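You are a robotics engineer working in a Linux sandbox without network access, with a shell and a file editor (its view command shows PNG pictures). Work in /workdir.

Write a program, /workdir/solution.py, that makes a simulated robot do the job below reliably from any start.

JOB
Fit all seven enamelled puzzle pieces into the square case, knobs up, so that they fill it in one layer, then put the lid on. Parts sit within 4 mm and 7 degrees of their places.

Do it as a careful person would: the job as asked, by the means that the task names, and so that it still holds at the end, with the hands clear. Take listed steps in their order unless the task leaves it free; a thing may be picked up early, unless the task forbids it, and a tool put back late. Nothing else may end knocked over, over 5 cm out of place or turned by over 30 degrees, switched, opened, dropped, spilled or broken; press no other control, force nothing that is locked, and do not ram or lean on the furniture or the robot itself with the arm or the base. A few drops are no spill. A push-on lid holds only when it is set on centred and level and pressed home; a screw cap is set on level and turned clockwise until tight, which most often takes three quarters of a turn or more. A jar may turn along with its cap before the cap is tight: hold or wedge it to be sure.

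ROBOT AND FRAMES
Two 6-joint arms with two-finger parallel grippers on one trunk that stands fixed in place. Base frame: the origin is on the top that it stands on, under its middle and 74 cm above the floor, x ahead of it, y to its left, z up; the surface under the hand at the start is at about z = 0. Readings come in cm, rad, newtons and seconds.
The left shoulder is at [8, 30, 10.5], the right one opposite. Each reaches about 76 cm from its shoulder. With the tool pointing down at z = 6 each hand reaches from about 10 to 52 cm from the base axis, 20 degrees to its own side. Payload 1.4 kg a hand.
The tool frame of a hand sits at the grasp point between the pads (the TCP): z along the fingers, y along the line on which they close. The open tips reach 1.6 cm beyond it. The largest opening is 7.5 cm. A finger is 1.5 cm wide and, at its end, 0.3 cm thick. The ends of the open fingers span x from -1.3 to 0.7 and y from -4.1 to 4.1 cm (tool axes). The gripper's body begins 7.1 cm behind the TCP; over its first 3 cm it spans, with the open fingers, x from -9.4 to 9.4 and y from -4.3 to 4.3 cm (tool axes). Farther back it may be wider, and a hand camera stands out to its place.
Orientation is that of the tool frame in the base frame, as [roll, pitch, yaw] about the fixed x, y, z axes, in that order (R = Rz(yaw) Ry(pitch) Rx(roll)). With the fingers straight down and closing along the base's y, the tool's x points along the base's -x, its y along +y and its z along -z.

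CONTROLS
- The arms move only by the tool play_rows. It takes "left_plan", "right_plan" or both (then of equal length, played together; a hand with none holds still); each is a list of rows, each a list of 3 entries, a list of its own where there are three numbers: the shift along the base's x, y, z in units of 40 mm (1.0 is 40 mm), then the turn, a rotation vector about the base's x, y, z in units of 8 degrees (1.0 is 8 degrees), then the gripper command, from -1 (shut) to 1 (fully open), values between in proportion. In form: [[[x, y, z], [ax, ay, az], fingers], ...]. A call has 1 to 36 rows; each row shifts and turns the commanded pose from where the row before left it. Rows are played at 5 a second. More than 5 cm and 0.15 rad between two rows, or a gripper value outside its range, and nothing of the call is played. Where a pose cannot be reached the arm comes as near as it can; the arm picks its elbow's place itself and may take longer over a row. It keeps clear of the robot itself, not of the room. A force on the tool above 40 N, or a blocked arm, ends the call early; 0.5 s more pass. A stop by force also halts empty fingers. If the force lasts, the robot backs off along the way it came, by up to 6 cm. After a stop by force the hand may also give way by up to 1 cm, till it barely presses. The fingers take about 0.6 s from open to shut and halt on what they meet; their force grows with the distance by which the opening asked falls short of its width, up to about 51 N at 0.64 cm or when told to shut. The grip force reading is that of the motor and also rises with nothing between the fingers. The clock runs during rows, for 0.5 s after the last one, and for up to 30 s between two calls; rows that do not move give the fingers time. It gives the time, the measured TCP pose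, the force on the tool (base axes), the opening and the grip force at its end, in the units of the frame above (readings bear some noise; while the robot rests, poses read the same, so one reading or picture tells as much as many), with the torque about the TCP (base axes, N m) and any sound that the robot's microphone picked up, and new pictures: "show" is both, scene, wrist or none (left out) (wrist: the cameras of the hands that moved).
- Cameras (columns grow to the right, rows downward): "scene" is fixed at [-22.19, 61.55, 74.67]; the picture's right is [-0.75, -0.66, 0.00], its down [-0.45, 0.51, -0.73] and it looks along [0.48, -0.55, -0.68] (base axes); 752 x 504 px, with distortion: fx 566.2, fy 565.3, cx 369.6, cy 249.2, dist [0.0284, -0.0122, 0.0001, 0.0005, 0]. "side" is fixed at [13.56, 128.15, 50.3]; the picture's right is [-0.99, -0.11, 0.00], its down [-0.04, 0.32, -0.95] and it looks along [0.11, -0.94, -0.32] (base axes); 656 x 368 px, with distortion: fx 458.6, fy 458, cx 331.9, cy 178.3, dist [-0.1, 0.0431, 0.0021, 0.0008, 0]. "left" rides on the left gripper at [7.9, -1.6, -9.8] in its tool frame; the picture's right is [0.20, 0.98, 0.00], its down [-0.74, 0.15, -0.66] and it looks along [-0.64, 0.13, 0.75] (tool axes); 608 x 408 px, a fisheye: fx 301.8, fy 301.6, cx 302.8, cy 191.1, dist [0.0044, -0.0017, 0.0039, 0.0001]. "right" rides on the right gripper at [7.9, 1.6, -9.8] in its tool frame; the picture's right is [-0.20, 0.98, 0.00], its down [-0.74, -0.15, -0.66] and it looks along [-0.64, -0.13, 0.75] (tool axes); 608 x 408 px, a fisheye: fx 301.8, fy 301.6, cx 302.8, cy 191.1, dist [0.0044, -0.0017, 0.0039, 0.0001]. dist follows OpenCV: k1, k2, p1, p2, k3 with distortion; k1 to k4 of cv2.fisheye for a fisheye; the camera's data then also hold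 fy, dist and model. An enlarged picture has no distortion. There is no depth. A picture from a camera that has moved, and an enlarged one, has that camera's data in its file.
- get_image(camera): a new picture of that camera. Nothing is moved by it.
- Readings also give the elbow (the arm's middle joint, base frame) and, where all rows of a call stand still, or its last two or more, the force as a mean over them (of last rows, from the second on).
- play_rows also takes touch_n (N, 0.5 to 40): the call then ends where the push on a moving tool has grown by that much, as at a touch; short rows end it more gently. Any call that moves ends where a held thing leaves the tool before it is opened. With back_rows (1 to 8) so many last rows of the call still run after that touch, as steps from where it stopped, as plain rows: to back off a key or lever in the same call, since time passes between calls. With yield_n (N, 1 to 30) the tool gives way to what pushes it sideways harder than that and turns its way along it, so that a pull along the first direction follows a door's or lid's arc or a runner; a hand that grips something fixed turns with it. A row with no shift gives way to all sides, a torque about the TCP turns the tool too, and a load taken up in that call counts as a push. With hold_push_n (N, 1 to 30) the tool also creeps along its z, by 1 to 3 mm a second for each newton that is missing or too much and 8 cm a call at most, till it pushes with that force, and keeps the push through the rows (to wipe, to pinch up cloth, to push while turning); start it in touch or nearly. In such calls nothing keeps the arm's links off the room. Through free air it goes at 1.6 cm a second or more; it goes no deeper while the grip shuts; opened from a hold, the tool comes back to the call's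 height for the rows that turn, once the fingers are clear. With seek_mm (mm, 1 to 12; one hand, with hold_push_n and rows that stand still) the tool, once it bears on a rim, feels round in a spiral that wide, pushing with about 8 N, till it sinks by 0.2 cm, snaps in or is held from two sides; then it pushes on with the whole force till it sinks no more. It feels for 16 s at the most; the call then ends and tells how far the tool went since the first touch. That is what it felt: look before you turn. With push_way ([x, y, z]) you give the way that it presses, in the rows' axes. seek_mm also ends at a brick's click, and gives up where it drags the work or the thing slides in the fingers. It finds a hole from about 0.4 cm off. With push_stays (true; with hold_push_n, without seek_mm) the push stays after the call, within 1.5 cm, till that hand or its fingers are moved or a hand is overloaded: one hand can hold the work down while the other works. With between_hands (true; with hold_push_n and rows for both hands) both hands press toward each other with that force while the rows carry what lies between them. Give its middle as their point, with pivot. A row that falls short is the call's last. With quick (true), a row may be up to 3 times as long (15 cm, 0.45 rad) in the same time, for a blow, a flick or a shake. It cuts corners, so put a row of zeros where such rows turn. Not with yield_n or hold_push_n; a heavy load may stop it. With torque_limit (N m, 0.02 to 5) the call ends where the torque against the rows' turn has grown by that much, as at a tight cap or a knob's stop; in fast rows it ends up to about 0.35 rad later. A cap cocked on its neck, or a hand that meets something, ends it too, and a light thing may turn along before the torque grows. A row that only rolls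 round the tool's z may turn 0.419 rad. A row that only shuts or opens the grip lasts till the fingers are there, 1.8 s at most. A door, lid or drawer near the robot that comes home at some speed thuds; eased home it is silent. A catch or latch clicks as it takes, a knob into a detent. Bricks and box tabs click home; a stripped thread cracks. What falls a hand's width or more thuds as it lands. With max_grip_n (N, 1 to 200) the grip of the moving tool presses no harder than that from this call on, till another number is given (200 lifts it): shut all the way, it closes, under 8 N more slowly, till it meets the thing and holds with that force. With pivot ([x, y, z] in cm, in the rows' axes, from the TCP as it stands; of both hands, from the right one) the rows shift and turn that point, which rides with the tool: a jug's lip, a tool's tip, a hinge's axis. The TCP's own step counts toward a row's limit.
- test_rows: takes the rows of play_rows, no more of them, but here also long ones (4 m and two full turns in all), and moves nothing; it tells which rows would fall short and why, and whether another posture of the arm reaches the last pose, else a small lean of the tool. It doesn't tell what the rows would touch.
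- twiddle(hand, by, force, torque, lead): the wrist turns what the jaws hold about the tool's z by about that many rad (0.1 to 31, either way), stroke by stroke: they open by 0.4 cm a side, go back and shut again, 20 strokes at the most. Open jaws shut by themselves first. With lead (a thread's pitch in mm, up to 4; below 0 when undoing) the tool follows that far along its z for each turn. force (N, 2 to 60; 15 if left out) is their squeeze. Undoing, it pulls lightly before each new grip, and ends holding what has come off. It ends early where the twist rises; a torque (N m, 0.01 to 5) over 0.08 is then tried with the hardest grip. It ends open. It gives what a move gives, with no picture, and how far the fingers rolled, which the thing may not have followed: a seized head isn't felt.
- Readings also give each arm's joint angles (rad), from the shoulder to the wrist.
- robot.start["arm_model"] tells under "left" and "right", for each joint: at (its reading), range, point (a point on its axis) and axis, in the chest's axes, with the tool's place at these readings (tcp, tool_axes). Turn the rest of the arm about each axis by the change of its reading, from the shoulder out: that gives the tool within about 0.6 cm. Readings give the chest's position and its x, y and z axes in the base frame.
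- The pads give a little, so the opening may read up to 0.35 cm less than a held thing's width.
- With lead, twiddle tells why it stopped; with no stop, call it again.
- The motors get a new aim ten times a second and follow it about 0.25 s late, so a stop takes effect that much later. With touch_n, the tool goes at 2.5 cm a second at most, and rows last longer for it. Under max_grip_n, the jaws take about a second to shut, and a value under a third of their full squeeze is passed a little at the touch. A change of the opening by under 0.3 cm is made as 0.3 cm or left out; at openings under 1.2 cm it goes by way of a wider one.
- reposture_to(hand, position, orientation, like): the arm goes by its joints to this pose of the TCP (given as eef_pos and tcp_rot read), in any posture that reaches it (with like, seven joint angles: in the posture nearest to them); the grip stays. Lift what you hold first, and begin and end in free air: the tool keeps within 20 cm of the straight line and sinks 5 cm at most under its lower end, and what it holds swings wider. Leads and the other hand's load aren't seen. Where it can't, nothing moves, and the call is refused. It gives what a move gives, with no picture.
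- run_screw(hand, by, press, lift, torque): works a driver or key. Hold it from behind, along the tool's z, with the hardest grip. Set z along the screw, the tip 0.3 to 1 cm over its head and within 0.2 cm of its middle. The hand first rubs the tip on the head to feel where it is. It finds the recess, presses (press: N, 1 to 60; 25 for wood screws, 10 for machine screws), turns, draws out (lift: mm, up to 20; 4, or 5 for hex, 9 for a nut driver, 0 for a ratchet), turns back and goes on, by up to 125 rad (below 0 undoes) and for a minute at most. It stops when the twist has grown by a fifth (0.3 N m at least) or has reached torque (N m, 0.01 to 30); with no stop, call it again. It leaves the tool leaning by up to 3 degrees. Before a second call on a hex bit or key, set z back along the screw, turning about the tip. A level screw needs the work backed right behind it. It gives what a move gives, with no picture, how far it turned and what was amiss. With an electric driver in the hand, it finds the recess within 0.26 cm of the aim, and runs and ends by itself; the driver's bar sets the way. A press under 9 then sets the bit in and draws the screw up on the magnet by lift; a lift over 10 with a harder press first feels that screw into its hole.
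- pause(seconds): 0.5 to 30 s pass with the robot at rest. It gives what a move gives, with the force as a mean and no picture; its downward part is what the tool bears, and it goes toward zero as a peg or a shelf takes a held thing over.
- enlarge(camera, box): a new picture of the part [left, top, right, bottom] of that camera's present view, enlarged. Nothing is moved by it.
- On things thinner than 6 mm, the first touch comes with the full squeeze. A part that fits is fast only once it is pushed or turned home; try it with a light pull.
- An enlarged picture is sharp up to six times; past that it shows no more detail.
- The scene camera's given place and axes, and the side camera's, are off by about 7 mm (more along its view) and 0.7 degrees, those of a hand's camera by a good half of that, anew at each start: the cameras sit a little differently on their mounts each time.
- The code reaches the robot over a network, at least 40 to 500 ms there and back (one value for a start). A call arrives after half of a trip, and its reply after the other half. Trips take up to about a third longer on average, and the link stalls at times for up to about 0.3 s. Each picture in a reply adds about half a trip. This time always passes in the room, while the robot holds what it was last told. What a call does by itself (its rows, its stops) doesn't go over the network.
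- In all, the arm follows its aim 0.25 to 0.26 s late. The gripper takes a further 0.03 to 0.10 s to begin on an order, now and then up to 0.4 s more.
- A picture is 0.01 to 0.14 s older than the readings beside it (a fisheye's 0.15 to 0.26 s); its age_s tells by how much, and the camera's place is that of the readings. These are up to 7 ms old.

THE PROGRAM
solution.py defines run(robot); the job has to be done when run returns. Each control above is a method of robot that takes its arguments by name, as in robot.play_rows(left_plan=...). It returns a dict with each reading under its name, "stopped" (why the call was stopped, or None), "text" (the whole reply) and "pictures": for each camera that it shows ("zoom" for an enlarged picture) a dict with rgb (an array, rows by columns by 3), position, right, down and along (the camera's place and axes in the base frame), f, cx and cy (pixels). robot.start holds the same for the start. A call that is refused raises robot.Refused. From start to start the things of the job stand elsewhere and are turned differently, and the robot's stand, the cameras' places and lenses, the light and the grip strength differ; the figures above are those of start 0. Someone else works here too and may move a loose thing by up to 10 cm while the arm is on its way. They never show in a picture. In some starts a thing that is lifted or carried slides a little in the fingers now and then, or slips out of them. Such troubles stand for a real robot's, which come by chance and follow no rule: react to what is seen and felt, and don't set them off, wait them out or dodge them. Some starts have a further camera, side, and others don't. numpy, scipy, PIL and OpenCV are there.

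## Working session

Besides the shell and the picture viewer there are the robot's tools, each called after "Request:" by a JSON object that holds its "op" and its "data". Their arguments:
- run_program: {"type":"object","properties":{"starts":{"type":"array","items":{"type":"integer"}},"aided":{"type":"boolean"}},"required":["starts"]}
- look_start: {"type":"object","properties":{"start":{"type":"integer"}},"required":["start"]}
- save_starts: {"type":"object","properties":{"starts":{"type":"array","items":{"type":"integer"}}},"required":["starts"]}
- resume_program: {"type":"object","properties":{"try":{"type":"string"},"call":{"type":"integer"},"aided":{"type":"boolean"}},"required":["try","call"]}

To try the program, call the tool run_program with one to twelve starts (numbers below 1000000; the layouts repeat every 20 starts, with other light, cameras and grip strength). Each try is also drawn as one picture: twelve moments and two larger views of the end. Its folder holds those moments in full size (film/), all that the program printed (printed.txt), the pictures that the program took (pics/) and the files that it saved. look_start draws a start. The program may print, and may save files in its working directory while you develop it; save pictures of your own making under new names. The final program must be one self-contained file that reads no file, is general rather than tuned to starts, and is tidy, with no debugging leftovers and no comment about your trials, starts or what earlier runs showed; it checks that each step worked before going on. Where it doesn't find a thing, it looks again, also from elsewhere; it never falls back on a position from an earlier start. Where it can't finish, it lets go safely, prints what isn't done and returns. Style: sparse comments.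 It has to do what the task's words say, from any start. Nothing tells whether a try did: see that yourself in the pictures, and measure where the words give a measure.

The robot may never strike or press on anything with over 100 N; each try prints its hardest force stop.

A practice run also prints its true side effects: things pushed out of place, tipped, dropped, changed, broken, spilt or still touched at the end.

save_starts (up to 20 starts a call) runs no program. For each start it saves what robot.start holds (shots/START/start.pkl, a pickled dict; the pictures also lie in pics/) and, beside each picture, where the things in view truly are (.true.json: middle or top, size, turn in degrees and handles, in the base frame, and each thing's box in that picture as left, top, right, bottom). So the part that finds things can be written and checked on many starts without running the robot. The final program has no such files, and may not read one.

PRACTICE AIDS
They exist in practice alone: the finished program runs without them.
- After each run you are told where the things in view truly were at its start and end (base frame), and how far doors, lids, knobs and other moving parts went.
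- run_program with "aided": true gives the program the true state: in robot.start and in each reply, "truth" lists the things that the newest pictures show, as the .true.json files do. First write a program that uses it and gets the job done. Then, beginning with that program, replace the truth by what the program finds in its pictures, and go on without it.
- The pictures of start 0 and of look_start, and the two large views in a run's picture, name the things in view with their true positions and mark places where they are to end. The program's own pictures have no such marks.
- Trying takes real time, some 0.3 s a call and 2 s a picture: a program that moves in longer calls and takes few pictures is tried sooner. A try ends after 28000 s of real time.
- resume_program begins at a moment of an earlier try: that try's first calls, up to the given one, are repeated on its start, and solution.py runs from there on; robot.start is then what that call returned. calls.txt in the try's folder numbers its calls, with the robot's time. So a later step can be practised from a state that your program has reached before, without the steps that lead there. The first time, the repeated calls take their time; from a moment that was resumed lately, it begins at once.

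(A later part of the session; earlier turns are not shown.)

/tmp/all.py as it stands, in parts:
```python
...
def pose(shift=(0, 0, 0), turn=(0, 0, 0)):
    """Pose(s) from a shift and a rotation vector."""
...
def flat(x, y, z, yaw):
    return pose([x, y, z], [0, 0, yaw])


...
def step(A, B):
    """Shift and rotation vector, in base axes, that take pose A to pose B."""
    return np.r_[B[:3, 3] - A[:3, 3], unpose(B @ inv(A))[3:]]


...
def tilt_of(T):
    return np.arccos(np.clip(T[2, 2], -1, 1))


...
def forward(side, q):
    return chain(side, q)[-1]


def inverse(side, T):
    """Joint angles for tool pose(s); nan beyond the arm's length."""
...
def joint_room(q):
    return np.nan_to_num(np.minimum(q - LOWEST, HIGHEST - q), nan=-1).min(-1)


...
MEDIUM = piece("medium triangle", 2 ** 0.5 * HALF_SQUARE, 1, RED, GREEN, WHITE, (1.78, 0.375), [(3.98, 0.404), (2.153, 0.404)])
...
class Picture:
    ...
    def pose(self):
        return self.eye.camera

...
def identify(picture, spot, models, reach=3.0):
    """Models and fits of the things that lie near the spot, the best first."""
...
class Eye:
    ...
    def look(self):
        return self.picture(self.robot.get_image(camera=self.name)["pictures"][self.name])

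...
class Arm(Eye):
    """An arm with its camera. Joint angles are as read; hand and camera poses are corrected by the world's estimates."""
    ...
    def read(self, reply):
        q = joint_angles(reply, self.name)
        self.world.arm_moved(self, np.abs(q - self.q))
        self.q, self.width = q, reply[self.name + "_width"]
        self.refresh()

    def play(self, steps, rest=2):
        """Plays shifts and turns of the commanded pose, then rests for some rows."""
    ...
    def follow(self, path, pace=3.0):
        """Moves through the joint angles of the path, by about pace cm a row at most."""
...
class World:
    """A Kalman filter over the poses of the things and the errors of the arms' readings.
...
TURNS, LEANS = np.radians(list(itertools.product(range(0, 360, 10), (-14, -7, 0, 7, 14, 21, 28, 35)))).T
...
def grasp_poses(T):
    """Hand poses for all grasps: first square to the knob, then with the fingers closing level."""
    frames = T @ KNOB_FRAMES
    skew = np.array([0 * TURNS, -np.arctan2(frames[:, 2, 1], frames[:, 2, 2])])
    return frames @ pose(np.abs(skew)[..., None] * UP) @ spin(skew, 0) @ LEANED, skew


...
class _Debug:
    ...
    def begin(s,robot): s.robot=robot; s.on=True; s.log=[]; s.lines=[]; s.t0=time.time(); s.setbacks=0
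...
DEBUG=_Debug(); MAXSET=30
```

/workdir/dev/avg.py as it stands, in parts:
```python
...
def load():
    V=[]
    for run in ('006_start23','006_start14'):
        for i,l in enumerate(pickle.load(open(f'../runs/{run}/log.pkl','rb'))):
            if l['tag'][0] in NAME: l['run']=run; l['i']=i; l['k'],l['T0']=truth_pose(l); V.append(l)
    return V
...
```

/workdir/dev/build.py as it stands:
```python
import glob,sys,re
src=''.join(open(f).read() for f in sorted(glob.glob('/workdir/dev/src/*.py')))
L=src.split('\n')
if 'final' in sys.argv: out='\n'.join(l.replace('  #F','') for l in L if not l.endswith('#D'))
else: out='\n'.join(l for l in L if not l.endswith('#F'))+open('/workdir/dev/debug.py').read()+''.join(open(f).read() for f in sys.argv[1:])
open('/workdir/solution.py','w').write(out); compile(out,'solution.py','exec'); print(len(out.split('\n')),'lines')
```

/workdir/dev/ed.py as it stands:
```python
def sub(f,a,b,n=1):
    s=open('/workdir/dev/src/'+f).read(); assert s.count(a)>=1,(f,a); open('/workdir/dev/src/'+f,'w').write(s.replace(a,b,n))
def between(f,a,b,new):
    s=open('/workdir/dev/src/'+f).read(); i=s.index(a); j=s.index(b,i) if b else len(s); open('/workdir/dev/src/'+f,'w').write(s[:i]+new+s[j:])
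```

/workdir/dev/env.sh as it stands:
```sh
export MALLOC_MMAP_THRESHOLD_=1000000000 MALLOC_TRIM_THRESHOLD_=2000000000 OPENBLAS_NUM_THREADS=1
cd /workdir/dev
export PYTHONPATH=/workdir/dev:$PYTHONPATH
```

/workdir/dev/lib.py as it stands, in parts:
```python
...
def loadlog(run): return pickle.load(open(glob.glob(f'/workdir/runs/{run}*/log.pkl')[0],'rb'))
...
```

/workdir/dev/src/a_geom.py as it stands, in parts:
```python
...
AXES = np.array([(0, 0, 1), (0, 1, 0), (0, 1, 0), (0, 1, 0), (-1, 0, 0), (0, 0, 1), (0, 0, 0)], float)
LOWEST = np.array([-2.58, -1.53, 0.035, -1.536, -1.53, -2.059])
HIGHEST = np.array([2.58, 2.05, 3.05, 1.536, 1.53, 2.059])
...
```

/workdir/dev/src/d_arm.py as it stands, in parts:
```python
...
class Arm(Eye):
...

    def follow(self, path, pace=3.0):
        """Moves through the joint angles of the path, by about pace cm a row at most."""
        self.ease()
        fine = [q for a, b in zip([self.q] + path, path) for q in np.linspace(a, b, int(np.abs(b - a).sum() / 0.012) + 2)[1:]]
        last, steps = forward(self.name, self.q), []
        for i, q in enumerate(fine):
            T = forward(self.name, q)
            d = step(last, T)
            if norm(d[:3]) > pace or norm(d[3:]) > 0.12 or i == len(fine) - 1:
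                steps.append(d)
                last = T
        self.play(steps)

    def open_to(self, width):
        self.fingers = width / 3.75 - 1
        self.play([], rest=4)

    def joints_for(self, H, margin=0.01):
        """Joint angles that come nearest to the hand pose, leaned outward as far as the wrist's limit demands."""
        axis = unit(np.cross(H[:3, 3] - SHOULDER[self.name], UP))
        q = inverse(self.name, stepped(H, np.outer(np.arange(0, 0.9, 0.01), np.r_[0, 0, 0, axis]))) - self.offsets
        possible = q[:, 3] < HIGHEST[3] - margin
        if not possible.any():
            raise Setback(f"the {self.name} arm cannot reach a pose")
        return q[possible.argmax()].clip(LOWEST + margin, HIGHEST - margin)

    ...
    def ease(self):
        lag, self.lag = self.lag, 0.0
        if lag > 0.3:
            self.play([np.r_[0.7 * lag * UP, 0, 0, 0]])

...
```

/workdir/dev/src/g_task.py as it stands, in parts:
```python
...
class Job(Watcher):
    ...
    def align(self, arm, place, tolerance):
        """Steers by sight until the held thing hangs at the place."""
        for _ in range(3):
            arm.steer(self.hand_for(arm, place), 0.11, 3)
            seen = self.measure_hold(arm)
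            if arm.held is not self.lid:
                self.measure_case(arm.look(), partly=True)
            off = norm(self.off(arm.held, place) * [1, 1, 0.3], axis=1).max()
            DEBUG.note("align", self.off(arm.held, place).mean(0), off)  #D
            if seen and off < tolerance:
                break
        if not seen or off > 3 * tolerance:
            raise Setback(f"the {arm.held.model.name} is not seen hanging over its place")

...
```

View /tmp/m.png

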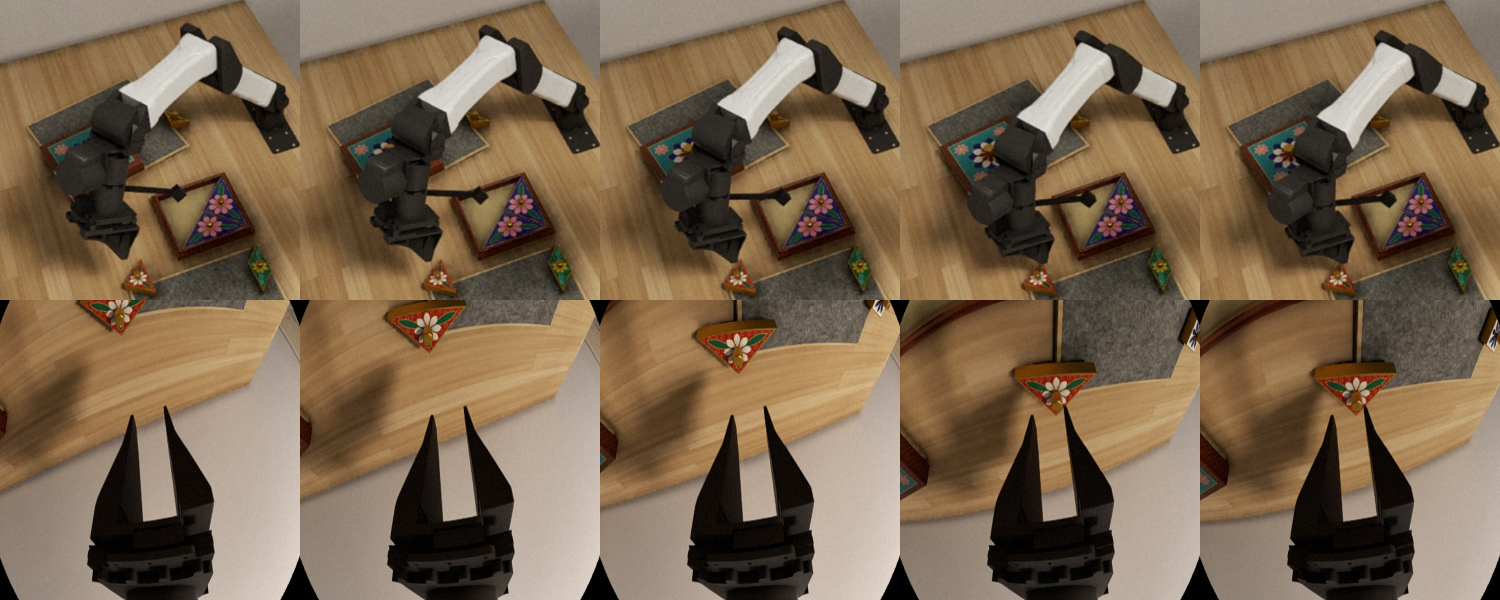

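```bash
cd /workdir/dev; . ./env.sh; cat > t_innov.py <<'E'
from lib import *
import re
rows=[]
for d in sorted(glob.glob('/workdir/runs/02[5-8]_*')+glob.glob('/workdir/runs/03[2-9]*')):
    if not glob.glob(d+'/log.pkl'): continue
    L=pickle.load(open(d+'/log.pkl','rb')); lines=open(d+'/notes.txt').read().split('\n')
    for a,b in zip(lines,lines[1:]):
        m=re.match(r'\s*([\d.]+) p(\d+) expects (\w+) (.*?) ([\d.]+) \[([^\]]*)\] ([\d.]+)',b)
        if m and ' track ' in a:
            l=L[int(m.group(2))]; rows.append((d[-3:],int(m.group(2)),m.group(3),m.group(4),np.array(m.group(6).split(),float),float(m.group(7)),l['q'],l['hand'][:3,3]))
print(len(rows))
for r in rows:
    if r[5]>12 and r[7][2]<16: print(*r)
q3=np.array([r[6][2] for r in rows if r[7][2]<16]); c=np.array([r[5] for r in rows if r[7][2]<16])
for lo,hi in ((0,.4),(.4,.5),(.5,.6),(.6,.7),(.7,.8),(.8,1),(1,1.5),(1.5,3)):
    k=(q3>=lo)&(q3<hi); print(lo,hi,k.sum(),np.percentile(c[k],[50,90,100]) if k.any() else '')
E
python t_innov.py
```

```text
1211
235 26 right large triangle [-2.69 -1.25 -4.6  -3.77  4.12 -0.14] 56.08 [0.57 1.14 0.4  1.54 0.44 1.92] [45.3   8.68  8.81]
235 36 right case [-0.18  0.49  0.41  8.12  0.79 -0.48] 31.61 [ 0.33  0.07  1.96  1.18 -0.03 -1.22] [ 33.31 -25.1    7.44]
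235 40 right case [-0.17  0.54  0.49  7.86  1.06 -0.34] 25.9 [ 0.32  0.07  1.97  1.17 -0.02 -1.23] [ 33.45 -25.16   7.49]
236 33 left medium triangle [-0.43  0.34 -0.71  0.59  0.77  0.1 ] 12.34 [-0.59  0.88  0.71  1.22 -0.14  0.41] [47.08  2.95  6.98]
245 49 right case [ 0.99  0.21  1.04  0.55  1.64 -1.28] 13.68 [0.7  0.98 0.58 1.43 0.24 1.92] [40.78 12.59  9.66]
245 80 left lid [ 0.9  -0.9   2.06 -2.7  -3.01 -0.12] 33.03 [-0.62  1.07  0.44  1.38 -0.47 -1.88] [45.72 -9.41 10.8 ]
245 81 left lid [-0.91  0.65 -1.51  1.15  3.01  0.08] 24.88 [-1.04  1.    0.49  1.35  0.49  1.96] [45.52 -9.95 13.28]
252 32 right medium triangle [ 2.22 -2.31  0.15 -2.17  2.18  2.23] 23.2 [0.6  0.91 0.64 1.34 0.02 0.56] [45.8   0.37 10.27]
252 33 right medium triangle [-0.89 -0.81 -1.64 -2.12  2.65 -0.32] 31.12 [0.56 1.04 0.45 1.4  0.11 0.17] [47.45  1.21  8.15]
252 36 right medium triangle [ 1.23  0.74  0.71  0.99 -0.17  0.39] 44.79 [0.57 1.06 0.51 1.37 0.03 0.51] [47.26  1.99  5.7 ]
252 38 right medium triangle [ 0.85  0.88  1.31  1.92 -1.92  0.07] 35.81 [ 0.59  1.03  0.55  1.3   0.18 -0.5 ] [48.36  2.36  6.11]
252 39 right medium triangle [ 0.78  0.43  2.33  2.31 -2.95  0.08] 28.6 [ 0.71  0.89  0.71  1.38 -0.09 -1.95] [49.39  2.65 10.17]
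0 0.4 4 [1.55 2.34 2.36]
0.4 0.5 12 [ 4.01 32.84 56.08]
0.5 0.6 16 [ 3.12 24.75 44.79]
0.6 0.7 20 [ 1.35  3.43 23.2 ]
0.7 0.8 22 [ 1.    3.02 28.6 ]
0.8 1 87 [0.74 2.89 4.79]
1 1.5 407 [0.78 2.26 6.61]
1.5 3 582 [ 0.71  2.44 31.61]
```

```bash
cd /workdir/dev; . ./env.sh; cat > a_tmp.py <<'E'
from lib import *
L=loadlog('028_start252')
for i,g in ((32,(90,-14)),(33,(110,-14)),(35,(90,-14)),(37,(150,-14)),(39,(240,14)),(40,(240,14)),(44,(100,-14)),(46,(170,-14))):
    l=L[i]; T=[t[1] for t in l['things'] if t[0]=='medium triangle'][0]
    k=np.argmin(np.abs(np.degrees(TURNS)-g[0])+np.abs(np.degrees(LEANS)-g[1]))
    off=l['errors'][18:24]
    H=pose(5.5*T[:3,2])@grasp_poses(T)[0][0,k]
    q=inverse('right',H)-off
    print(i,'goal',q,'got',l['q'],'diff',l['q']-q,'pitch',q[1:4].sum(), 'tilt',np.degrees(tilt_of(T)))
E
python a_tmp.py
```

```text
32 goal [0.6  0.91 0.66 1.3  0.02 0.58] got [0.6  0.91 0.64 1.34 0.02 0.56] diff [ 0.   -0.01 -0.02  0.03 -0.01 -0.01] pitch 2.8756165519507384 tilt 10.475540853372827
33 goal [0.56  nan  nan  nan 0.12 0.16] got [0.56 1.04 0.45 1.4  0.11 0.17] diff [-0.     nan   nan   nan -0.01  0.01] pitch nan tilt 10.109036954196279
35 goal [0.56  nan  nan  nan 0.02 0.53] got [0.57 0.92 0.58 1.35 0.02 0.52] diff [ 0.01   nan   nan   nan  0.   -0.  ] pitch nan tilt 9.866972790081839
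37 goal [ 0.55   nan   nan   nan  0.29 -0.54] got [ 0.58  1.06  0.3   1.43  0.19 -0.52] diff [ 0.03   nan   nan   nan -0.11  0.02] pitch nan tilt 10.848993972664799
39 goal [ 0.71  0.92  0.59  1.46 -0.08 -1.99] got [ 0.71  0.89  0.71  1.38 -0.09 -1.95] diff [ 0.01 -0.04  0.12 -0.09 -0.01  0.04] pitch 2.9792972211209623 tilt 11.857607541004013
40 goal [ 0.7   0.87  0.62  1.42 -0.08 -1.99] got [ 0.71  0.9   0.54  1.47 -0.09 -1.96] diff [ 0.01  0.03 -0.08  0.05 -0.01  0.03] pitch 2.9134176958040516 tilt 14.454186259799402
44 goal [0.56 1.04 0.38 1.47 0.07 0.34] got [0.55 1.04 0.42 1.47 0.07 0.34] diff [-0.01 -0.    0.04 -0.    0.01 -0.01] pitch 2.8924563003504282 tilt 10.505971009271843
46 goal [ 0.56   nan   nan   nan  0.34 -0.86] got [ 0.57  0.88  0.66  1.35  0.32 -0.84] diff [ 0.01   nan   nan   nan -0.02  0.02] pitch nan tilt 10.495999281296092
```

```bash
cd /workdir/dev; . ./env.sh; cat > a_tmp.py <<'E'
from lib import *
# best achievable q3 for each radius, height and lean (left arm, straight ahead)
for z in (2.7,5,8.5):
  print('thing top z',z)
  for r in (40,44,47,50,53,56,59):
    H=grasp_poses(flat(6+r,30,z,0))[0][0]; q=inverse('left',H); ok=joint_room(q)>0.05
    row=[]
    for mx in (0,7,14,21,28,35):
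        k=ok&(np.abs(np.degrees(LEANS))<mx+1)
        row.append('%.2f(%d)'%(q[k,2].max(),(q[k,2]>0.65).sum()) if k.any() else '   -   ')
    print('  r',r,' '.join(row))
E
python a_tmp.py; grep -h " plan " ../runs/02[5-8]_*/notes.txt | awk '{c=0; for(i=1;i<=NF;i++) if($i=="left"||$i=="right") c=$(i+1); if (c>1.0) print}' | cut -c1-120 | head -50
```

```text
thing top z 2.7
  r 40 1.59(25) 1.67(73) 1.74(112) 1.80(124) 1.86(134) 1.91(144)
  r 44 1.34(25) 1.44(62) 1.52(95) 1.60(105) 1.66(113) 1.72(121)
  r 47 1.06(10) 1.24(43) 1.34(72) 1.42(80) 1.50(88) 1.57(94)
  r 50 0.72(2) 0.98(8) 1.11(25) 1.22(31) 1.31(37) 1.39(43)
  r 53    -    0.58(0) 0.81(2) 0.96(6) 1.08(10) 1.18(14)
  r 56    -       -       -    0.53(0) 0.76(2) 0.90(4)
  r 59    -       -       -       -       -    0.32(0)
thing top z 5
  r 40 1.52(25) 1.60(66) 1.68(101) 1.74(111) 1.81(121) 1.86(129)
  r 44 1.27(18) 1.37(53) 1.46(86) 1.54(94) 1.61(102) 1.67(110)
  r 47 0.97(6) 1.16(32) 1.27(57) 1.36(63) 1.44(69) 1.52(75)
  r 50    -    0.88(4) 1.03(11) 1.15(15) 1.25(21) 1.33(27)
  r 53    -       -    0.68(2) 0.87(4) 1.01(8) 1.12(12)
  r 56    -       -       -       -    0.64(0) 0.82(2)
  r 59    -       -       -       -       -       -   
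thing top z 8.5
  r 40 1.39(22) 1.48(57) 1.56(88) 1.64(96) 1.71(104) 1.77(112)
  r 44 1.12(6) 1.24(29) 1.34(52) 1.43(58) 1.51(64) 1.59(70)
  r 47    -    1.01(4) 1.13(21) 1.24(25) 1.34(31) 1.42(37)
  r 50    -       -    0.86(2) 1.01(6) 1.13(10) 1.23(14)
  r 53    -       -       -    0.66(2) 0.85(4) 1.00(6)
  r 56    -       -       -       -       -    0.63(0)
  r 59    -       -       -       -       -       -   
 159.8 p36 plan large triangle left 3.83 1 [250.00 28.00] [17.57 32.87 2.93]
 185.4 p42 plan large triangle left 7.16 0 [260.00 35.00] [16.22 33.25 2.51]
  84.3 p25 plan large triangle right 1.70 1 [100.00 28.00] [45.41 9.44 2.67]
  93.2 p26 plan large triangle left 2.27 0 [90.00 0.00] [24.06 20.96 2.83]
 230.5 p49 plan large triangle left 2.54 1 [250.00 7.00] [45.56 9.45 2.61]
 581.4 p102 plan square left 1.54 0 [90.00 21.00] [46.77 20.34 2.30]
 197.9 p38 plan slanted piece left 3.48 0 [310.00 21.00] [14.48 37.49 3.34]
 117.8 p36 plan large triangle right 1.22 1 [290.00 14.00] [28.38 18.79 2.89]
 309.3 p74 plan square left 1.02 1 [180.00 14.00] [49.47 16.12 2.35]
 353.4 p61 plan small triangle right 2.05 0 [270.00 0.00] [30.53 -30.73 1.51]
 473.5 p79 plan lid left 1.69 1 [70.00 28.00] [45.39 -9.51 3.68]
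 477.5 p80 plan lid left 2.55 1 [190.00 28.00] [46.29 -10.41 5.74]
 270.1 p54 plan square left 1.05 1 [250.00 14.00] [49.94 58.38 2.68]
 369.6 p72 plan lid right 2.27 1 [70.00 7.00] [46.73 -13.55 3.82]
 400.1 p75 plan lid right 2.36 0 [280.00 -14.00] [47.88 -13.27 3.96]
 178.7 p32 plan large triangle left 1.13 1 [200.00 21.00] [17.41 32.90 2.94]
  85.8 p22 plan large triangle right 1.06 0 [80.00 14.00] [35.61 12.75 2.72]
 132.2 p30 plan medium triangle right 1.52 1 [180.00 14.00] [50.89 -0.37 2.13]
 261.4 p54 plan square left 2.59 1 [230.00 14.00] [50.70 14.70 2.83]
 182.9 p39 plan medium triangle right 1.02 0 [240.00 14.00] [50.26 4.70 6.29]
  91.2 p25 plan large triangle right 1.46 1 [120.00 21.00] [24.25 20.81 2.57]
 114.6 p29 plan large triangle right 1.08 1 [250.00 21.00] [25.07 20.75 2.22]
 180.0 p37 plan large triangle left 2.55 1 [90.00 -14.00] [45.84 9.68 3.13]
 456.6 p73 plan square left 1.13 0 [90.00 21.00] [46.81 20.48 2.37]
```

```bash
cd /workdir/dev; . ./env.sh; rm -rf src_old6; cp -r src src_old6; cat t_plan2.py; cat ed.py
```

```text
from t_plan import *
class A:
    def __init__(s,n): s.name=n; s.offsets=np.zeros(6)
arms=[A('left'),A('right')]
for s in range(20):
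    w=World()
    for m,T in layout(s):
        t=next(t for t in w.things if t.model is m and not t.sure); w.anchor(t,T)
    t0=time.time(); slots=choose_pattern(w,arms); out=[]
    on=[(t.model.name,[o.model.name for o in w.lying_on(t)]) for t in w.things if t.sure and w.lying_on(t)]
    for i,(m,P) in enumerate(slots):
        try: p=plan_pick(w,arms,[t for t in w.loose() if t.model is m and t.sure],w.case.pose@P)
        except Setback as e: out.append('X'); continue
        p.thing.place=P; p.thing.slot=i; w.carry_along(); out.append('%s%.1f/%d'%(p.arm.name[0],p.cost,np.degrees(LEANS[p.grasp[1]]).round()))
    p=plan_pick(w,arms,[w.lid],w.case.pose@pose(LID_TOP*UP)); out.append('%s%.1f/%d'%(p.arm.name[0],p.cost,np.degrees(LEANS[p.grasp[1]]).round()))
    print(s,' '.join(out),on,'%.1fs'%(time.time()-t0))
def sub(f,a,b,n=1):
    s=open('/workdir/dev/src/'+f).read(); assert s.count(a)>=1,(f,a); open('/workdir/dev/src/'+f,'w').write(s.replace(a,b,n))
def between(f,a,b,new):
    s=open('/workdir/dev/src/'+f).read(); i=s.index(a); j=s.index(b,i) if b else len(s); open('/workdir/dev/src/'+f,'w').write(s[:i]+new+s[j:])
```

```bash
cd /workdir/dev; . ./env.sh; python t_plan2.py > /tmp/before.txt 2>&1; python - <<'E'
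from ed import *
sub('a_geom.py','LOWEST = np.array([-2.58, -1.53, 0.035, -1.536, -1.53, -2.059])','# The elbow is kept well bent: nearly straight, the arm strays far from its readings.\nLOWEST = np.array([-2.58, -1.53, 0.6, -1.536, -1.53, -2.059])')
sub('d_arm.py',"leaned outward as far as the wrist's limit demands","leaned outward as far as elbow and wrist demand")
sub('d_arm.py',"possible = q[:, 3] < HIGHEST[3] - margin","possible = (q[:, 2] > LOWEST[2] + margin) & (q[:, 3] < HIGHEST[3] - margin)")
E
python t_plan2.py > /tmp/after.txt 2>&1; paste -d'\n' /tmp/before.txt /tmp/after.txt | cut -c1-130
```

```text
0 l0.1/-14 l0.1/-14 l0.8/7 l0.0/-7 r0.3/14 l0.1/-7 r0.0/-7 r0.1/-14 [] 0.6s
0 l0.1/7 l0.2/-14 l0.9/-14 l0.0/-7 r0.2/7 l0.1/-14 r0.1/7 r0.1/-14 [] 0.5s
1 l0.0/-7 l0.0/0 l0.4/14 l0.1/-14 r0.0/0 l0.0/0 r0.1/0 r0.1/-7 [] 0.6s
1 l0.0/-7 l0.0/0 l0.4/14 l0.1/-14 r0.0/0 l0.0/0 r0.1/0 r0.1/-7 [] 0.5s
2 l0.3/-14 l0.2/14 l0.1/-14 r0.0/-7 r0.0/0 l0.0/7 r0.1/7 r0.0/0 [] 0.6s
2 l0.2/14 l0.2/0 r0.3/14 r0.0/-7 r0.0/0 l0.1/7 r0.1/7 r0.0/0 [] 0.5s
3 l0.0/0 l0.1/-7 l0.0/0 l0.0/0 r0.0/-7 l0.0/7 r0.1/0 r0.0/-7 [] 0.5s
3 l0.0/0 l0.1/-7 l0.0/0 l0.0/0 r0.0/-7 l0.0/7 r0.1/0 r0.0/-7 [] 0.5s
4 r0.0/7 r1.8/21 r0.1/7 r0.0/0 r0.0/7 l1.2/14 r0.0/0 r0.3/14 [] 0.7s
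4 r0.0/7 r2.1/28 r0.1/7 r0.0/0 r0.0/7 l1.3/21 r0.0/0 r0.3/14 [] 2.5s
5 l0.0/0 l0.0/-7 l0.1/-14 l0.1/-14 l0.1/0 l0.4/14 r1.6/21 r1.4/21 [] 0.5s
5 l0.0/0 l0.0/-7 l0.5/-14 l0.1/-14 l0.1/0 l0.4/14 r2.1/0 r2.0/28 [] 1.9s
6 l0.0/-7 l0.1/7 l0.0/0 l0.1/-14 r0.1/-7 l0.0/0 r0.1/7 r0.1/-14 [] 0.5s
6 l0.0/-7 l0.1/7 l0.0/0 l0.1/-14 r0.1/-7 l0.0/0 r0.1/7 r0.1/-14 [] 0.5s
7 l0.0/0 l0.0/-7 l0.0/0 l0.7/21 l0.1/-14 l0.1/7 l0.0/-7 l0.5/14 [] 0.5s
7 l0.0/0 l0.0/-7 l0.0/0 l0.7/21 l0.1/-14 l0.1/7 l0.0/-7 l0.5/14 [] 0.5s
8 l0.0/-7 l0.0/-7 l0.0/0 l0.0/0 l0.2/0 l1.1/14 l0.1/-14 r2.3/7 [] 0.8s
8 l0.0/-7 l0.0/-7 l0.0/0 l0.0/0 l0.2/0 l1.2/21 l0.1/-14 r2.3/7 [] 0.8s
9 l0.0/0 l0.0/0 l0.0/0 l0.0/0 l0.0/0 l0.0/0 l0.3/0 l0.8/21 [] 0.5s
9 l0.0/0 l0.0/0 l0.0/0 l0.0/0 l0.0/0 l0.0/0 l0.3/0 l1.5/28 [] 0.5s
10 l0.0/-7 l0.5/14 l0.0/7 l0.0/0 r0.1/-7 l0.1/-14 r0.1/-7 r0.1/7 [] 0.5s
10 l0.0/-7 l0.5/14 l0.0/7 l0.0/0 r0.1/-7 l0.1/-14 r0.1/-7 r0.1/7 [] 0.5s
11 r0.1/-14 r0.9/14 r1.7/14 r0.0/0 r0.0/-7 l2.5/14 r0.0/0 r0.0/-7 [] 0.7s
11 r0.3/-14 r1.1/14 r1.7/21 r0.0/0 r0.0/-7 l2.5/14 r0.0/0 r0.0/-7 [] 0.8s
12 l0.0/-7 l0.1/0 r0.1/-14 r0.0/-7 r0.0/0 l0.2/-14 r0.0/0 r0.0/0 [] 0.5s
12 l0.0/-7 l0.1/0 r0.1/-14 r0.0/-7 r0.0/0 l0.3/14 r0.0/0 r0.0/0 [] 0.5s
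13 l0.1/-14 l0.1/-14 l0.1/-14 l0.0/-7 r0.0/-7 l0.0/0 r0.0/0 r0.0/0 [] 0.5s
13 l0.1/-14 l0.1/-14 l0.1/-14 l0.0/-7 r0.0/-7 l0.0/0 r0.0/0 r0.0/0 [] 0.5s
14 l0.0/0 l0.0/-7 l0.0/-7 l0.0/0 r0.0/0 l0.0/0 r0.0/0 r0.0/0 [] 0.5s
14 l0.0/0 l0.0/-7 l0.0/-7 l0.0/0 r0.0/0 l0.0/0 r0.0/0 r0.0/0 [] 0.5s
15 r0.9/21 r1.8/21 r0.0/-7 r0.0/0 r0.0/0 l0.8/21 r0.0/0 r0.6/14 [] 0.5s
15 r1.5/28 l2.2/0 r0.0/-7 r0.0/0 r0.0/0 l1.2/21 r0.0/0 r0.6/14 [] 1.6s
16 r0.0/0 l0.1/-7 l0.4/-14 r0.0/-7 r0.0/0 l0.1/-14 r0.0/0 r0.2/14 [] 0.5s
16 r0.0/0 l1.0/21 l0.5/14 l0.0/-7 r0.0/0 l0.3/14 r0.1/7 r0.2/14 [] 0.5s
17 l0.6/14 l0.2/7 r0.4/14 r0.0/-7 r0.0/0 l0.1/-14 r0.0/0 r0.0/0 [] 0.5s
17 l0.6/14 l0.2/7 r0.4/14 r0.0/-7 r0.0/0 l0.1/-14 r0.0/0 r0.0/0 [] 0.5s
18 l0.5/14 l0.2/7 r0.2/7 r0.0/-7 r0.0/0 l0.3/-14 r0.0/0 r0.0/0 [] 0.5s
18 l0.5/14 l0.2/7 r0.2/7 r0.0/-7 r0.0/0 l0.3/-14 r0.0/0 r0.0/0 [] 0.5s
19 l0.0/0 l0.0/0 r0.0/0 l0.0/-7 r0.0/0 l0.0/-7 r0.0/0 r0.1/7 [] 0.5s
19 l0.0/0 l0.0/0 r0.1/7 l0.0/-7 r0.0/0 l0.0/-7 r0.0/0 r0.1/7 [] 0.5s
```

```bash
cd /workdir/dev; . ./env.sh; cat > probe4.py <<'E'

def run(robot):
    robot.start['pictures']={c:robot.get_image(camera=c)['pictures'][c] for c in ('left','right')}
    LOWEST[2]=0.035
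    w=World(); DEBUG.begin(robot); arm=Arm(robot,'right',w,slice(18,36)); arm.fingers=-0.2
    def see():
        p=arm.look(); r=identify(p,np.array([48,0,1.5]),[MEDIUM],6)
        return r[0][1].pose[:3,3].round(2) if r else None
    for q3 in (0.45,0.55,0.62,0.7,0.8,0.9):
        for back in ([0,-0.4,0.9,1.4,0,0],[0.7,0.3,1.5,1.2,0,0]):
            arm.follow([np.array(back)])
            q=np.array([0.56,1.0-0.53*(q3-0.45),q3,0,0.07,0.34]); q[3]=2.88-q[1]-q[2]
            arm.follow([q]); a=see(); f=arm.force; q0=arm.q.copy(); arm.read(robot.pause(seconds=2.5)); b=see()
            print(q3,q0.round(2),arm.hand[:3,3].round(1),f,a,b)
E
python build.py probe4.py
```

```text
1594 lines
```

Request:
{"op": "resume_program", "data": {"try": "028_start252", "call": 128}}

```text
start 252: the program crashed; ended at 216 s after 8 calls; force stops 0; side effects: none; picture: runs/032_start252/film.png
truly, at the start (base frame, cm): square case middle [30.1, -9.7, 1.4], turned -89.0 degrees; large triangle middle [36.7, 14.6, 2.6], turned 36.0 degrees; large triangle middle [19.3, 23.2, 2.4], turned -15.0 degrees; medium triangle middle [47.2, 0.8, 2.6], turned -88.0 degrees; square block middle [39.4, 28.4, 2.6], turned 35.0 degrees; slanted block middle [24.2, 7.3, 2.6], turned -88.0 degrees; small triangle middle [27.1, -36.8, 2.5], turned -43.0 degrees; small triangle middle [20.1, -51.8, 1.7], turned 65.0 degrees; enamelled lid middle [47.3, -32.8, 3.5], turned -78.0 degrees; lid board middle [42.5, -39.6, 0.5], turned -76.0 degrees; puzzle board middle [35.5, 15.0, 0.5], turned -90.0 degrees
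truly, at the end (base frame, cm): square case middle [30.1, -9.7, 1.4], turned -89.0 degrees; large triangle middle [26.4, -9.8, 2.6], turned -89.0 degrees; large triangle middle [29.9, -5.9, 2.6], turned -179.0 degrees; medium triangle middle [47.3, 0.8, 2.6], turned -88.0 degrees; square block middle [39.4, 28.4, 2.6], turned 35.0 degrees; slanted block middle [24.2, 7.3, 2.6], turned -88.0 degrees; small triangle middle [27.1, -36.8, 2.5], turned -43.0 degrees; small triangle middle [20.1, -51.8, 1.7], turned 65.0 degrees; enamelled lid middle [47.3, -32.8, 3.5], turned -78.0 degrees; puzzle board middle [35.5, 15.0, 0.5], turned -90.0 degrees; lid board middle [42.5, -39.6, 0.5], turned -76.0 degrees
0.45 [0.55 1.08 0.36 1.51 0.08 0.33] [46.8 -1.8  8.2] [6.8 4.  0.7] None [49.5   0.9   1.85]
Traceback (most recent call last):
  File "solution.py", line 1590, in run
    arm.follow([np.array(back)])
    ~~~~~~~~~~^^^^^^^^^^^^^^^^^^
  File "solution.py", line 713, in follow
    self.play(steps)
    ~~~~~~~~~^^^^^^^
  File "solution.py", line 700, in play
    raise Setback(f"the {self.name} arm was stopped: {reply['stopped'] or 'out of reach'}")
<run_path>.Setback: the right arm was stopped: stopped in row 8 (right hand): the arm was blocked; the commanded pose is now the measured one
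```

```bash
cd /workdir/dev; . ./env.sh; python - <<'E'
s=open('probe4.py').read()
s=s.replace("for q3 in (0.45,0.55,0.62,0.7,0.8,0.9):","for q3 in (0.95,0.85,0.75,0.68,0.62,0.55):")
s=s.replace("            arm.follow([np.array(back)])\n","""            for _ in range(3):
                try: arm.follow([np.array(back)]); break
                except Setback as e: print(e)
""")
open('probe4.py','w').write(s)
E
python build.py probe4.py
```

```text
1596 lines
```

Request:
{"op": "resume_program", "data": {"try": "028_start252", "call": 128}}

```text
start 252: the program ran to its end; ended at 337 s after 62 calls; force stops 0; side effects: none; picture: runs/033_start252/film.png
truly, at the start (base frame, cm): square case middle [30.1, -9.7, 1.4], turned -89.0 degrees; large triangle middle [36.7, 14.6, 2.6], turned 36.0 degrees; large triangle middle [19.3, 23.2, 2.4], turned -15.0 degrees; medium triangle middle [47.2, 0.8, 2.6], turned -88.0 degrees; square block middle [39.4, 28.4, 2.6], turned 35.0 degrees; slanted block middle [24.2, 7.3, 2.6], turned -88.0 degrees; small triangle middle [27.1, -36.8, 2.5], turned -43.0 degrees; small triangle middle [20.1, -51.8, 1.7], turned 65.0 degrees; enamelled lid middle [47.3, -32.8, 3.5], turned -78.0 degrees; lid board middle [42.5, -39.6, 0.5], turned -76.0 degrees; puzzle board middle [35.5, 15.0, 0.5], turned -90.0 degrees
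truly, at the end (base frame, cm): square case middle [30.1, -9.7, 1.4], turned -89.0 degrees; large triangle middle [26.4, -9.8, 2.6], turned -89.0 degrees; large triangle middle [29.9, -5.9, 2.6], turned -179.0 degrees; medium triangle middle [47.3, 0.8, 2.6], turned -88.0 degrees; square block middle [39.4, 28.4, 2.6], turned 35.0 degrees; slanted block middle [24.2, 7.3, 2.6], turned -88.0 degrees; small triangle middle [27.1, -36.8, 2.5], turned -43.0 degrees; small triangle middle [20.1, -51.8, 1.7], turned 65.0 degrees; enamelled lid middle [47.3, -32.8, 3.5], turned -78.0 degrees; puzzle board middle [35.5, 15.0, 0.5], turned -90.0 degrees; lid board middle [42.5, -39.6, 0.5], turned -76.0 degrees
0.95 [0.55 0.74 0.95 1.2  0.08 0.33] [44.5 -3.1  9.2] [-10.6  -6.   -3.6] [47.72 -0.26  0.63] [47.66 -0.23  0.69]
0.95 [0.56 0.72 0.94 1.23 0.06 0.33] [44.  -3.3 10. ] [ 1.4 -0.3  2.1] [47.82 -0.52  0.65] [47.84 -0.48  0.66]
0.85 [0.56 0.77 0.88 1.24 0.08 0.33] [44.6 -2.6  9.5] [-0.8 -1.2  0.5] [47.79 -0.3   0.73] [47.8  -0.31  0.74]
0.85 [0.56 0.81 0.76 1.29 0.06 0.33] [45.2 -2.4 10.2] [4.5 2.9 3.4] [47.56 -0.88  0.44] [47.88 -0.6   0.77]
0.75 [0.56 0.83 0.75 1.3  0.08 0.33] [45.4 -2.3  9.9] [-2.6 -1.2 -0.6] [47.9  -0.26  0.86] [47.92 -0.26  0.84]
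0.75 [0.56 0.84 0.71 1.32 0.06 0.33] [45.7 -2.3 10. ] [6.1 4.8 3.3] [46.88 -1.38 -0.42] [48.   -0.52  0.8 ]
0.68 [0.56 0.88 0.66 1.33 0.06 0.34] [46.1 -1.8  9.7] [ 0.3 -0.1  0.9] [48.07 -0.26  1.05] [48.04 -0.29  1.01]
0.68 [0.56 0.91 0.61 1.37 0.06 0.33] [46.  -1.8  9.6] [7.6 4.9 3.4] [45.89 -2.16 -1.52] [48.22 -0.4   0.95]
0.62 [0.55 0.82 0.76 1.28 0.07 0.33] [46.  -2.2 10.2] [-0.1  0.3  0.5] [47.82 -0.4   0.87] [47.92 -0.36  0.85]
0.62 [0.57 0.94 0.57 1.4  0.05 0.33] [46.  -1.8  9.1] [10.3  7.4  2.7] [45.49 -2.49 -2.02] [48.39 -0.29  1.19]
0.55 [0.57 0.85 0.68 1.31 0.06 0.35] [46.1 -1.3 10.7] [2.4 0.7 2.3] [48.04 -0.36  0.97] [48.04 -0.37  0.97]
0.55 [0.56 1.08 0.33 1.52 0.05 0.33] [47.  -1.3  9.3] [ 4.4  3.9 -0.9] None [47.39 -1.07 -0.62]
```

```bash
cd /workdir/dev; . ./env.sh; cat > probe4.py <<'E'

def follow2(self, path, pace=3.0, lim=0.1):
    fine = [q for a, b in zip([self.q] + path, path) for q in np.linspace(a, b, int(np.abs(b - a).sum() / 0.012) + 2)[1:]]
    last, steps, lq = forward(self.name, self.q), [], self.q
    for i, q in enumerate(fine):
        T = forward(self.name, q)
        d = step(last, T)
        if norm(d[:3]) > pace or norm(d[3:]) > 0.12 or abs(q-lq)[2]>lim or i == len(fine) - 1:
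            steps.append(d)
            last,lq = T,q
    self.play(steps)
def run(robot):
    robot.start['pictures']={c:robot.get_image(camera=c)['pictures'][c] for c in ('left','right')}
    LOWEST[2]=0.035
    w=World(); DEBUG.begin(robot); arm=Arm(robot,'right',w,slice(18,36)); arm.fingers=-0.2
    def see():
        p=arm.look(); r=identify(p,np.array([48,0,1.5]),[MEDIUM],6)
        return r[0][1].pose[:3,3].round(2) if r else None
    for lim in (0.15,0.1,0.06,0.03):
        for q3 in (0.8,0.7,0.62):
            for _ in range(3):
                try: follow2(arm,[np.array([0.7,0.3,1.5,1.2,0,0])],lim=lim); break
                except Setback as e: print(e)
            q=np.array([0.56,1.0-0.53*(q3-0.45),q3,0,0.07,0.34]); q[3]=2.88-q[1]-q[2]
            follow2(arm,[q],lim=lim); a=see(); f=arm.force; q0=arm.q.copy(); arm.read(robot.pause(seconds=2.5)); b=see()
            print(lim,q3,q0.round(2),arm.hand[:3,3].round(1),f,a,b)
E
python build.py probe4.py
```

```text
1606 lines
```

Request:
{"op": "resume_program", "data": {"try": "028_start252", "call": 128}}

```text
start 252: the program ran to its end; ended at 351 s after 62 calls; force stops 0; side effects: none; picture: runs/034_start252/film.png
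truly, at the start (base frame, cm): square case middle [30.1, -9.7, 1.4], turned -89.0 degrees; large triangle middle [36.7, 14.6, 2.6], turned 36.0 degrees; large triangle middle [19.3, 23.2, 2.4], turned -15.0 degrees; medium triangle middle [47.2, 0.8, 2.6], turned -88.0 degrees; square block middle [39.4, 28.4, 2.6], turned 35.0 degrees; slanted block middle [24.2, 7.3, 2.6], turned -88.0 degrees; small triangle middle [27.1, -36.8, 2.5], turned -43.0 degrees; small triangle middle [20.1, -51.8, 1.7], turned 65.0 degrees; enamelled lid middle [47.3, -32.8, 3.5], turned -78.0 degrees; lid board middle [42.5, -39.6, 0.5], turned -76.0 degrees; puzzle board middle [35.5, 15.0, 0.5], turned -90.0 degrees
truly, at the end (base frame, cm): square case middle [30.1, -9.7, 1.4], turned -89.0 degrees; large triangle middle [26.4, -9.8, 2.6], turned -89.0 degrees; large triangle middle [29.9, -5.9, 2.6], turned -179.0 degrees; medium triangle middle [47.3, 0.8, 2.6], turned -88.0 degrees; square block middle [39.4, 28.4, 2.6], turned 35.0 degrees; slanted block middle [24.2, 7.3, 2.6], turned -88.0 degrees; small triangle middle [27.1, -36.8, 2.5], turned -43.0 degrees; small triangle middle [20.1, -51.8, 1.7], turned 65.0 degrees; enamelled lid middle [47.3, -32.8, 3.5], turned -78.0 degrees; puzzle board middle [35.5, 15.0, 0.5], turned -90.0 degrees; lid board middle [42.5, -39.6, 0.5], turned -76.0 degrees
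0.15 0.8 [0.56 0.83 0.78 1.28 0.07 0.34] [45.4 -2.3  9.2] [6.  3.1 4.6] [47.62 -0.78  0.42] [48.01 -0.43  0.82]
0.15 0.7 [0.56 0.87 0.64 1.35 0.05 0.34] [46.  -2.  10.4] [6.6 3.4 3.4] [46.54 -1.67 -0.77] [48.03 -0.49  0.94]
0.15 0.62 [0.56 0.93 0.56 1.41 0.05 0.34] [46.1 -1.8  9.8] [8.7 5.9 3.9] [45.16 -2.66 -2.3 ] [48.34 -0.28  1.13]
0.1 0.8 [0.57 0.81 0.78 1.27 0.04 0.34] [45.7 -1.8 10.3] [4.7 2.6 2.1] [47.72 -0.83  0.46] [48.03 -0.51  0.94]
0.1 0.7 [0.56 0.85 0.7  1.31 0.07 0.32] [45.9 -2.2  9.9] [4.5 3.2 2.3] [47.69 -0.63  0.61] [48.03 -0.37  0.93]
0.1 0.62 [0.57 0.91 0.59 1.36 0.05 0.34] [46.4 -1.4 10.2] [5.7 3.1 3.8] [46.6  -1.68 -0.77] [48.24 -0.39  1.04]
0.06 0.8 [0.57 0.81 0.79 1.27 0.06 0.33] [45.3 -2.2  9.8] [-0.4 -0.1  0.6] [48.07 -0.52  0.76] [48.03 -0.52  0.81]
0.06 0.7 [0.56 0.86 0.7  1.31 0.06 0.33] [46.1 -1.9  9.7] [-0.2  0.2 -0.1] [48.14 -0.39  1.01] [48.16 -0.37  1.01]
0.06 0.62 [0.56 0.88 0.65 1.33 0.06 0.33] [46.3 -1.7 10.1] [2.8 2.4 3.4] [48.15 -0.48  0.96] [48.17 -0.45  0.97]
0.03 0.8 [0.56 0.81 0.8  1.27 0.06 0.34] [45.2 -2.3  9.6] [-2.5 -0.9 -0.6] [47.98 -0.47  0.78] [47.94 -0.47  0.81]
0.03 0.7 [0.56 0.87 0.7  1.32 0.06 0.33] [45.9 -2.   9.4] [0.9 0.9 0.7] [48.12 -0.39  0.95] [48.13 -0.38  0.92]
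0.03 0.62 [0.56 0.92 0.58 1.38 0.06 0.33] [46.3 -1.6 10.2] [3.1 1.7 3.2] [48.3  -0.36  1.12] [48.32 -0.34  1.14]
```

```bash
cd /workdir/dev; . ./env.sh; python - <<'E'
from ed import *
sub('a_geom.py','# The elbow is kept well bent: nearly straight, the arm strays far from its readings.\nLOWEST = np.array([-2.58, -1.53, 0.6,','# The elbow, the third joint, is kept well short of straight.\nLOWEST = np.array([-2.58, -1.53, 0.55,')
between('d_arm.py','    def follow(self','    def open_to','''    def follow(self, path, pace=3.0):
        """Moves through the joint angles of the path, by about pace cm a row at most, and slower the straighter the elbow."""
        self.ease()
        fine = [q for a, b in zip([self.q] + path, path) for q in np.linspace(a, b, int(np.abs(b - a).sum() / 0.012) + 2)[1:]]
        last, elbow, steps = forward(self.name, self.q), self.q[2], []
        for i, q in enumerate(fine):
            T = forward(self.name, q)
            d = step(last, T)
            if norm(d[:3]) > pace or norm(d[3:]) > 0.12 or abs(q[2] - elbow) > 0.075 * q[2] or i == len(fine) - 1:
                steps.append(d)
                last, elbow = T, q[2]
        self.play(steps)

''')
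E
python build.py; python t_plan2.py | cut -c1-120
```

```text
1580 lines
0 l0.1/-14 l0.2/-14 l0.8/7 l0.0/-7 r0.3/14 l0.1/-7 r0.0/-7 r0.1/-14 [] 0.5s
1 l0.0/-7 l0.0/0 l0.4/14 l0.1/-14 r0.0/0 l0.0/0 r0.1/0 r0.1/-7 [] 0.5s
2 l0.2/14 l0.2/0 r0.3/14 r0.0/-7 r0.0/0 l0.1/7 r0.1/7 r0.0/0 [] 0.5s
3 l0.0/0 l0.1/-7 l0.0/0 l0.0/0 r0.0/-7 l0.0/7 r0.1/0 r0.0/-7 [] 0.5s
4 r0.0/7 r1.9/21 r0.1/7 r0.0/0 r0.0/7 l1.2/14 r0.0/0 r0.3/14 [] 0.5s
5 l0.0/0 l0.0/-7 l0.3/-14 l0.1/-14 l0.1/0 l0.4/14 r2.1/0 r2.0/28 [] 2.8s
6 l0.0/-7 l0.1/7 l0.0/0 l0.1/-14 r0.1/-7 l0.0/0 r0.1/7 r0.1/-14 [] 0.5s
7 l0.0/0 l0.0/-7 l0.0/0 l0.7/21 l0.1/-14 l0.1/7 l0.0/-7 l0.5/14 [] 0.5s
8 l0.0/-7 l0.0/-7 l0.0/0 l0.0/0 l0.2/0 l1.2/21 l0.1/-14 r2.3/7 [] 0.8s
9 l0.0/0 l0.0/0 l0.0/0 l0.0/0 l0.0/0 l0.0/0 l0.3/0 l1.2/21 [] 0.5s
10 l0.0/-7 l0.5/14 l0.0/7 l0.0/0 r0.1/-7 l0.1/-14 r0.1/-7 r0.1/7 [] 0.5s
11 r0.2/-14 r0.9/14 r1.7/21 r0.0/0 r0.0/-7 l2.5/14 r0.0/0 r0.0/-7 [] 0.8s
12 l0.2/-14 l0.0/-7 r0.2/7 r0.0/-7 r0.0/0 l0.0/7 r0.0/0 r0.0/0 [] 0.5s
13 l0.1/-14 l0.1/-14 l0.1/-14 l0.0/-7 r0.0/-7 l0.0/0 r0.0/0 r0.0/0 [] 0.5s
14 l0.0/0 l0.0/-7 l0.0/-7 l0.0/0 r0.0/0 l0.0/0 r0.0/0 r0.0/0 [] 0.5s
15 r1.5/28 r1.8/21 r0.0/-7 r0.0/0 r0.0/0 l0.9/21 r0.0/0 r0.6/14 [] 0.5s
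16 r0.0/0 l1.0/21 l0.5/14 l0.0/-7 r0.0/0 l0.3/14 r0.1/7 r0.2/14 [] 0.5s
17 l0.6/14 l0.2/7 r0.4/14 r0.0/-7 r0.0/0 l0.1/-14 r0.0/0 r0.0/0 [] 0.5s
18 l0.5/14 l0.2/7 r0.2/7 r0.0/-7 r0.0/0 l0.3/-14 r0.0/0 r0.0/0 [] 0.5s
19 l0.0/0 l0.0/0 r0.0/7 l0.0/-7 r0.0/0 l0.0/-7 r0.0/0 r0.1/7 [] 0.5s
```

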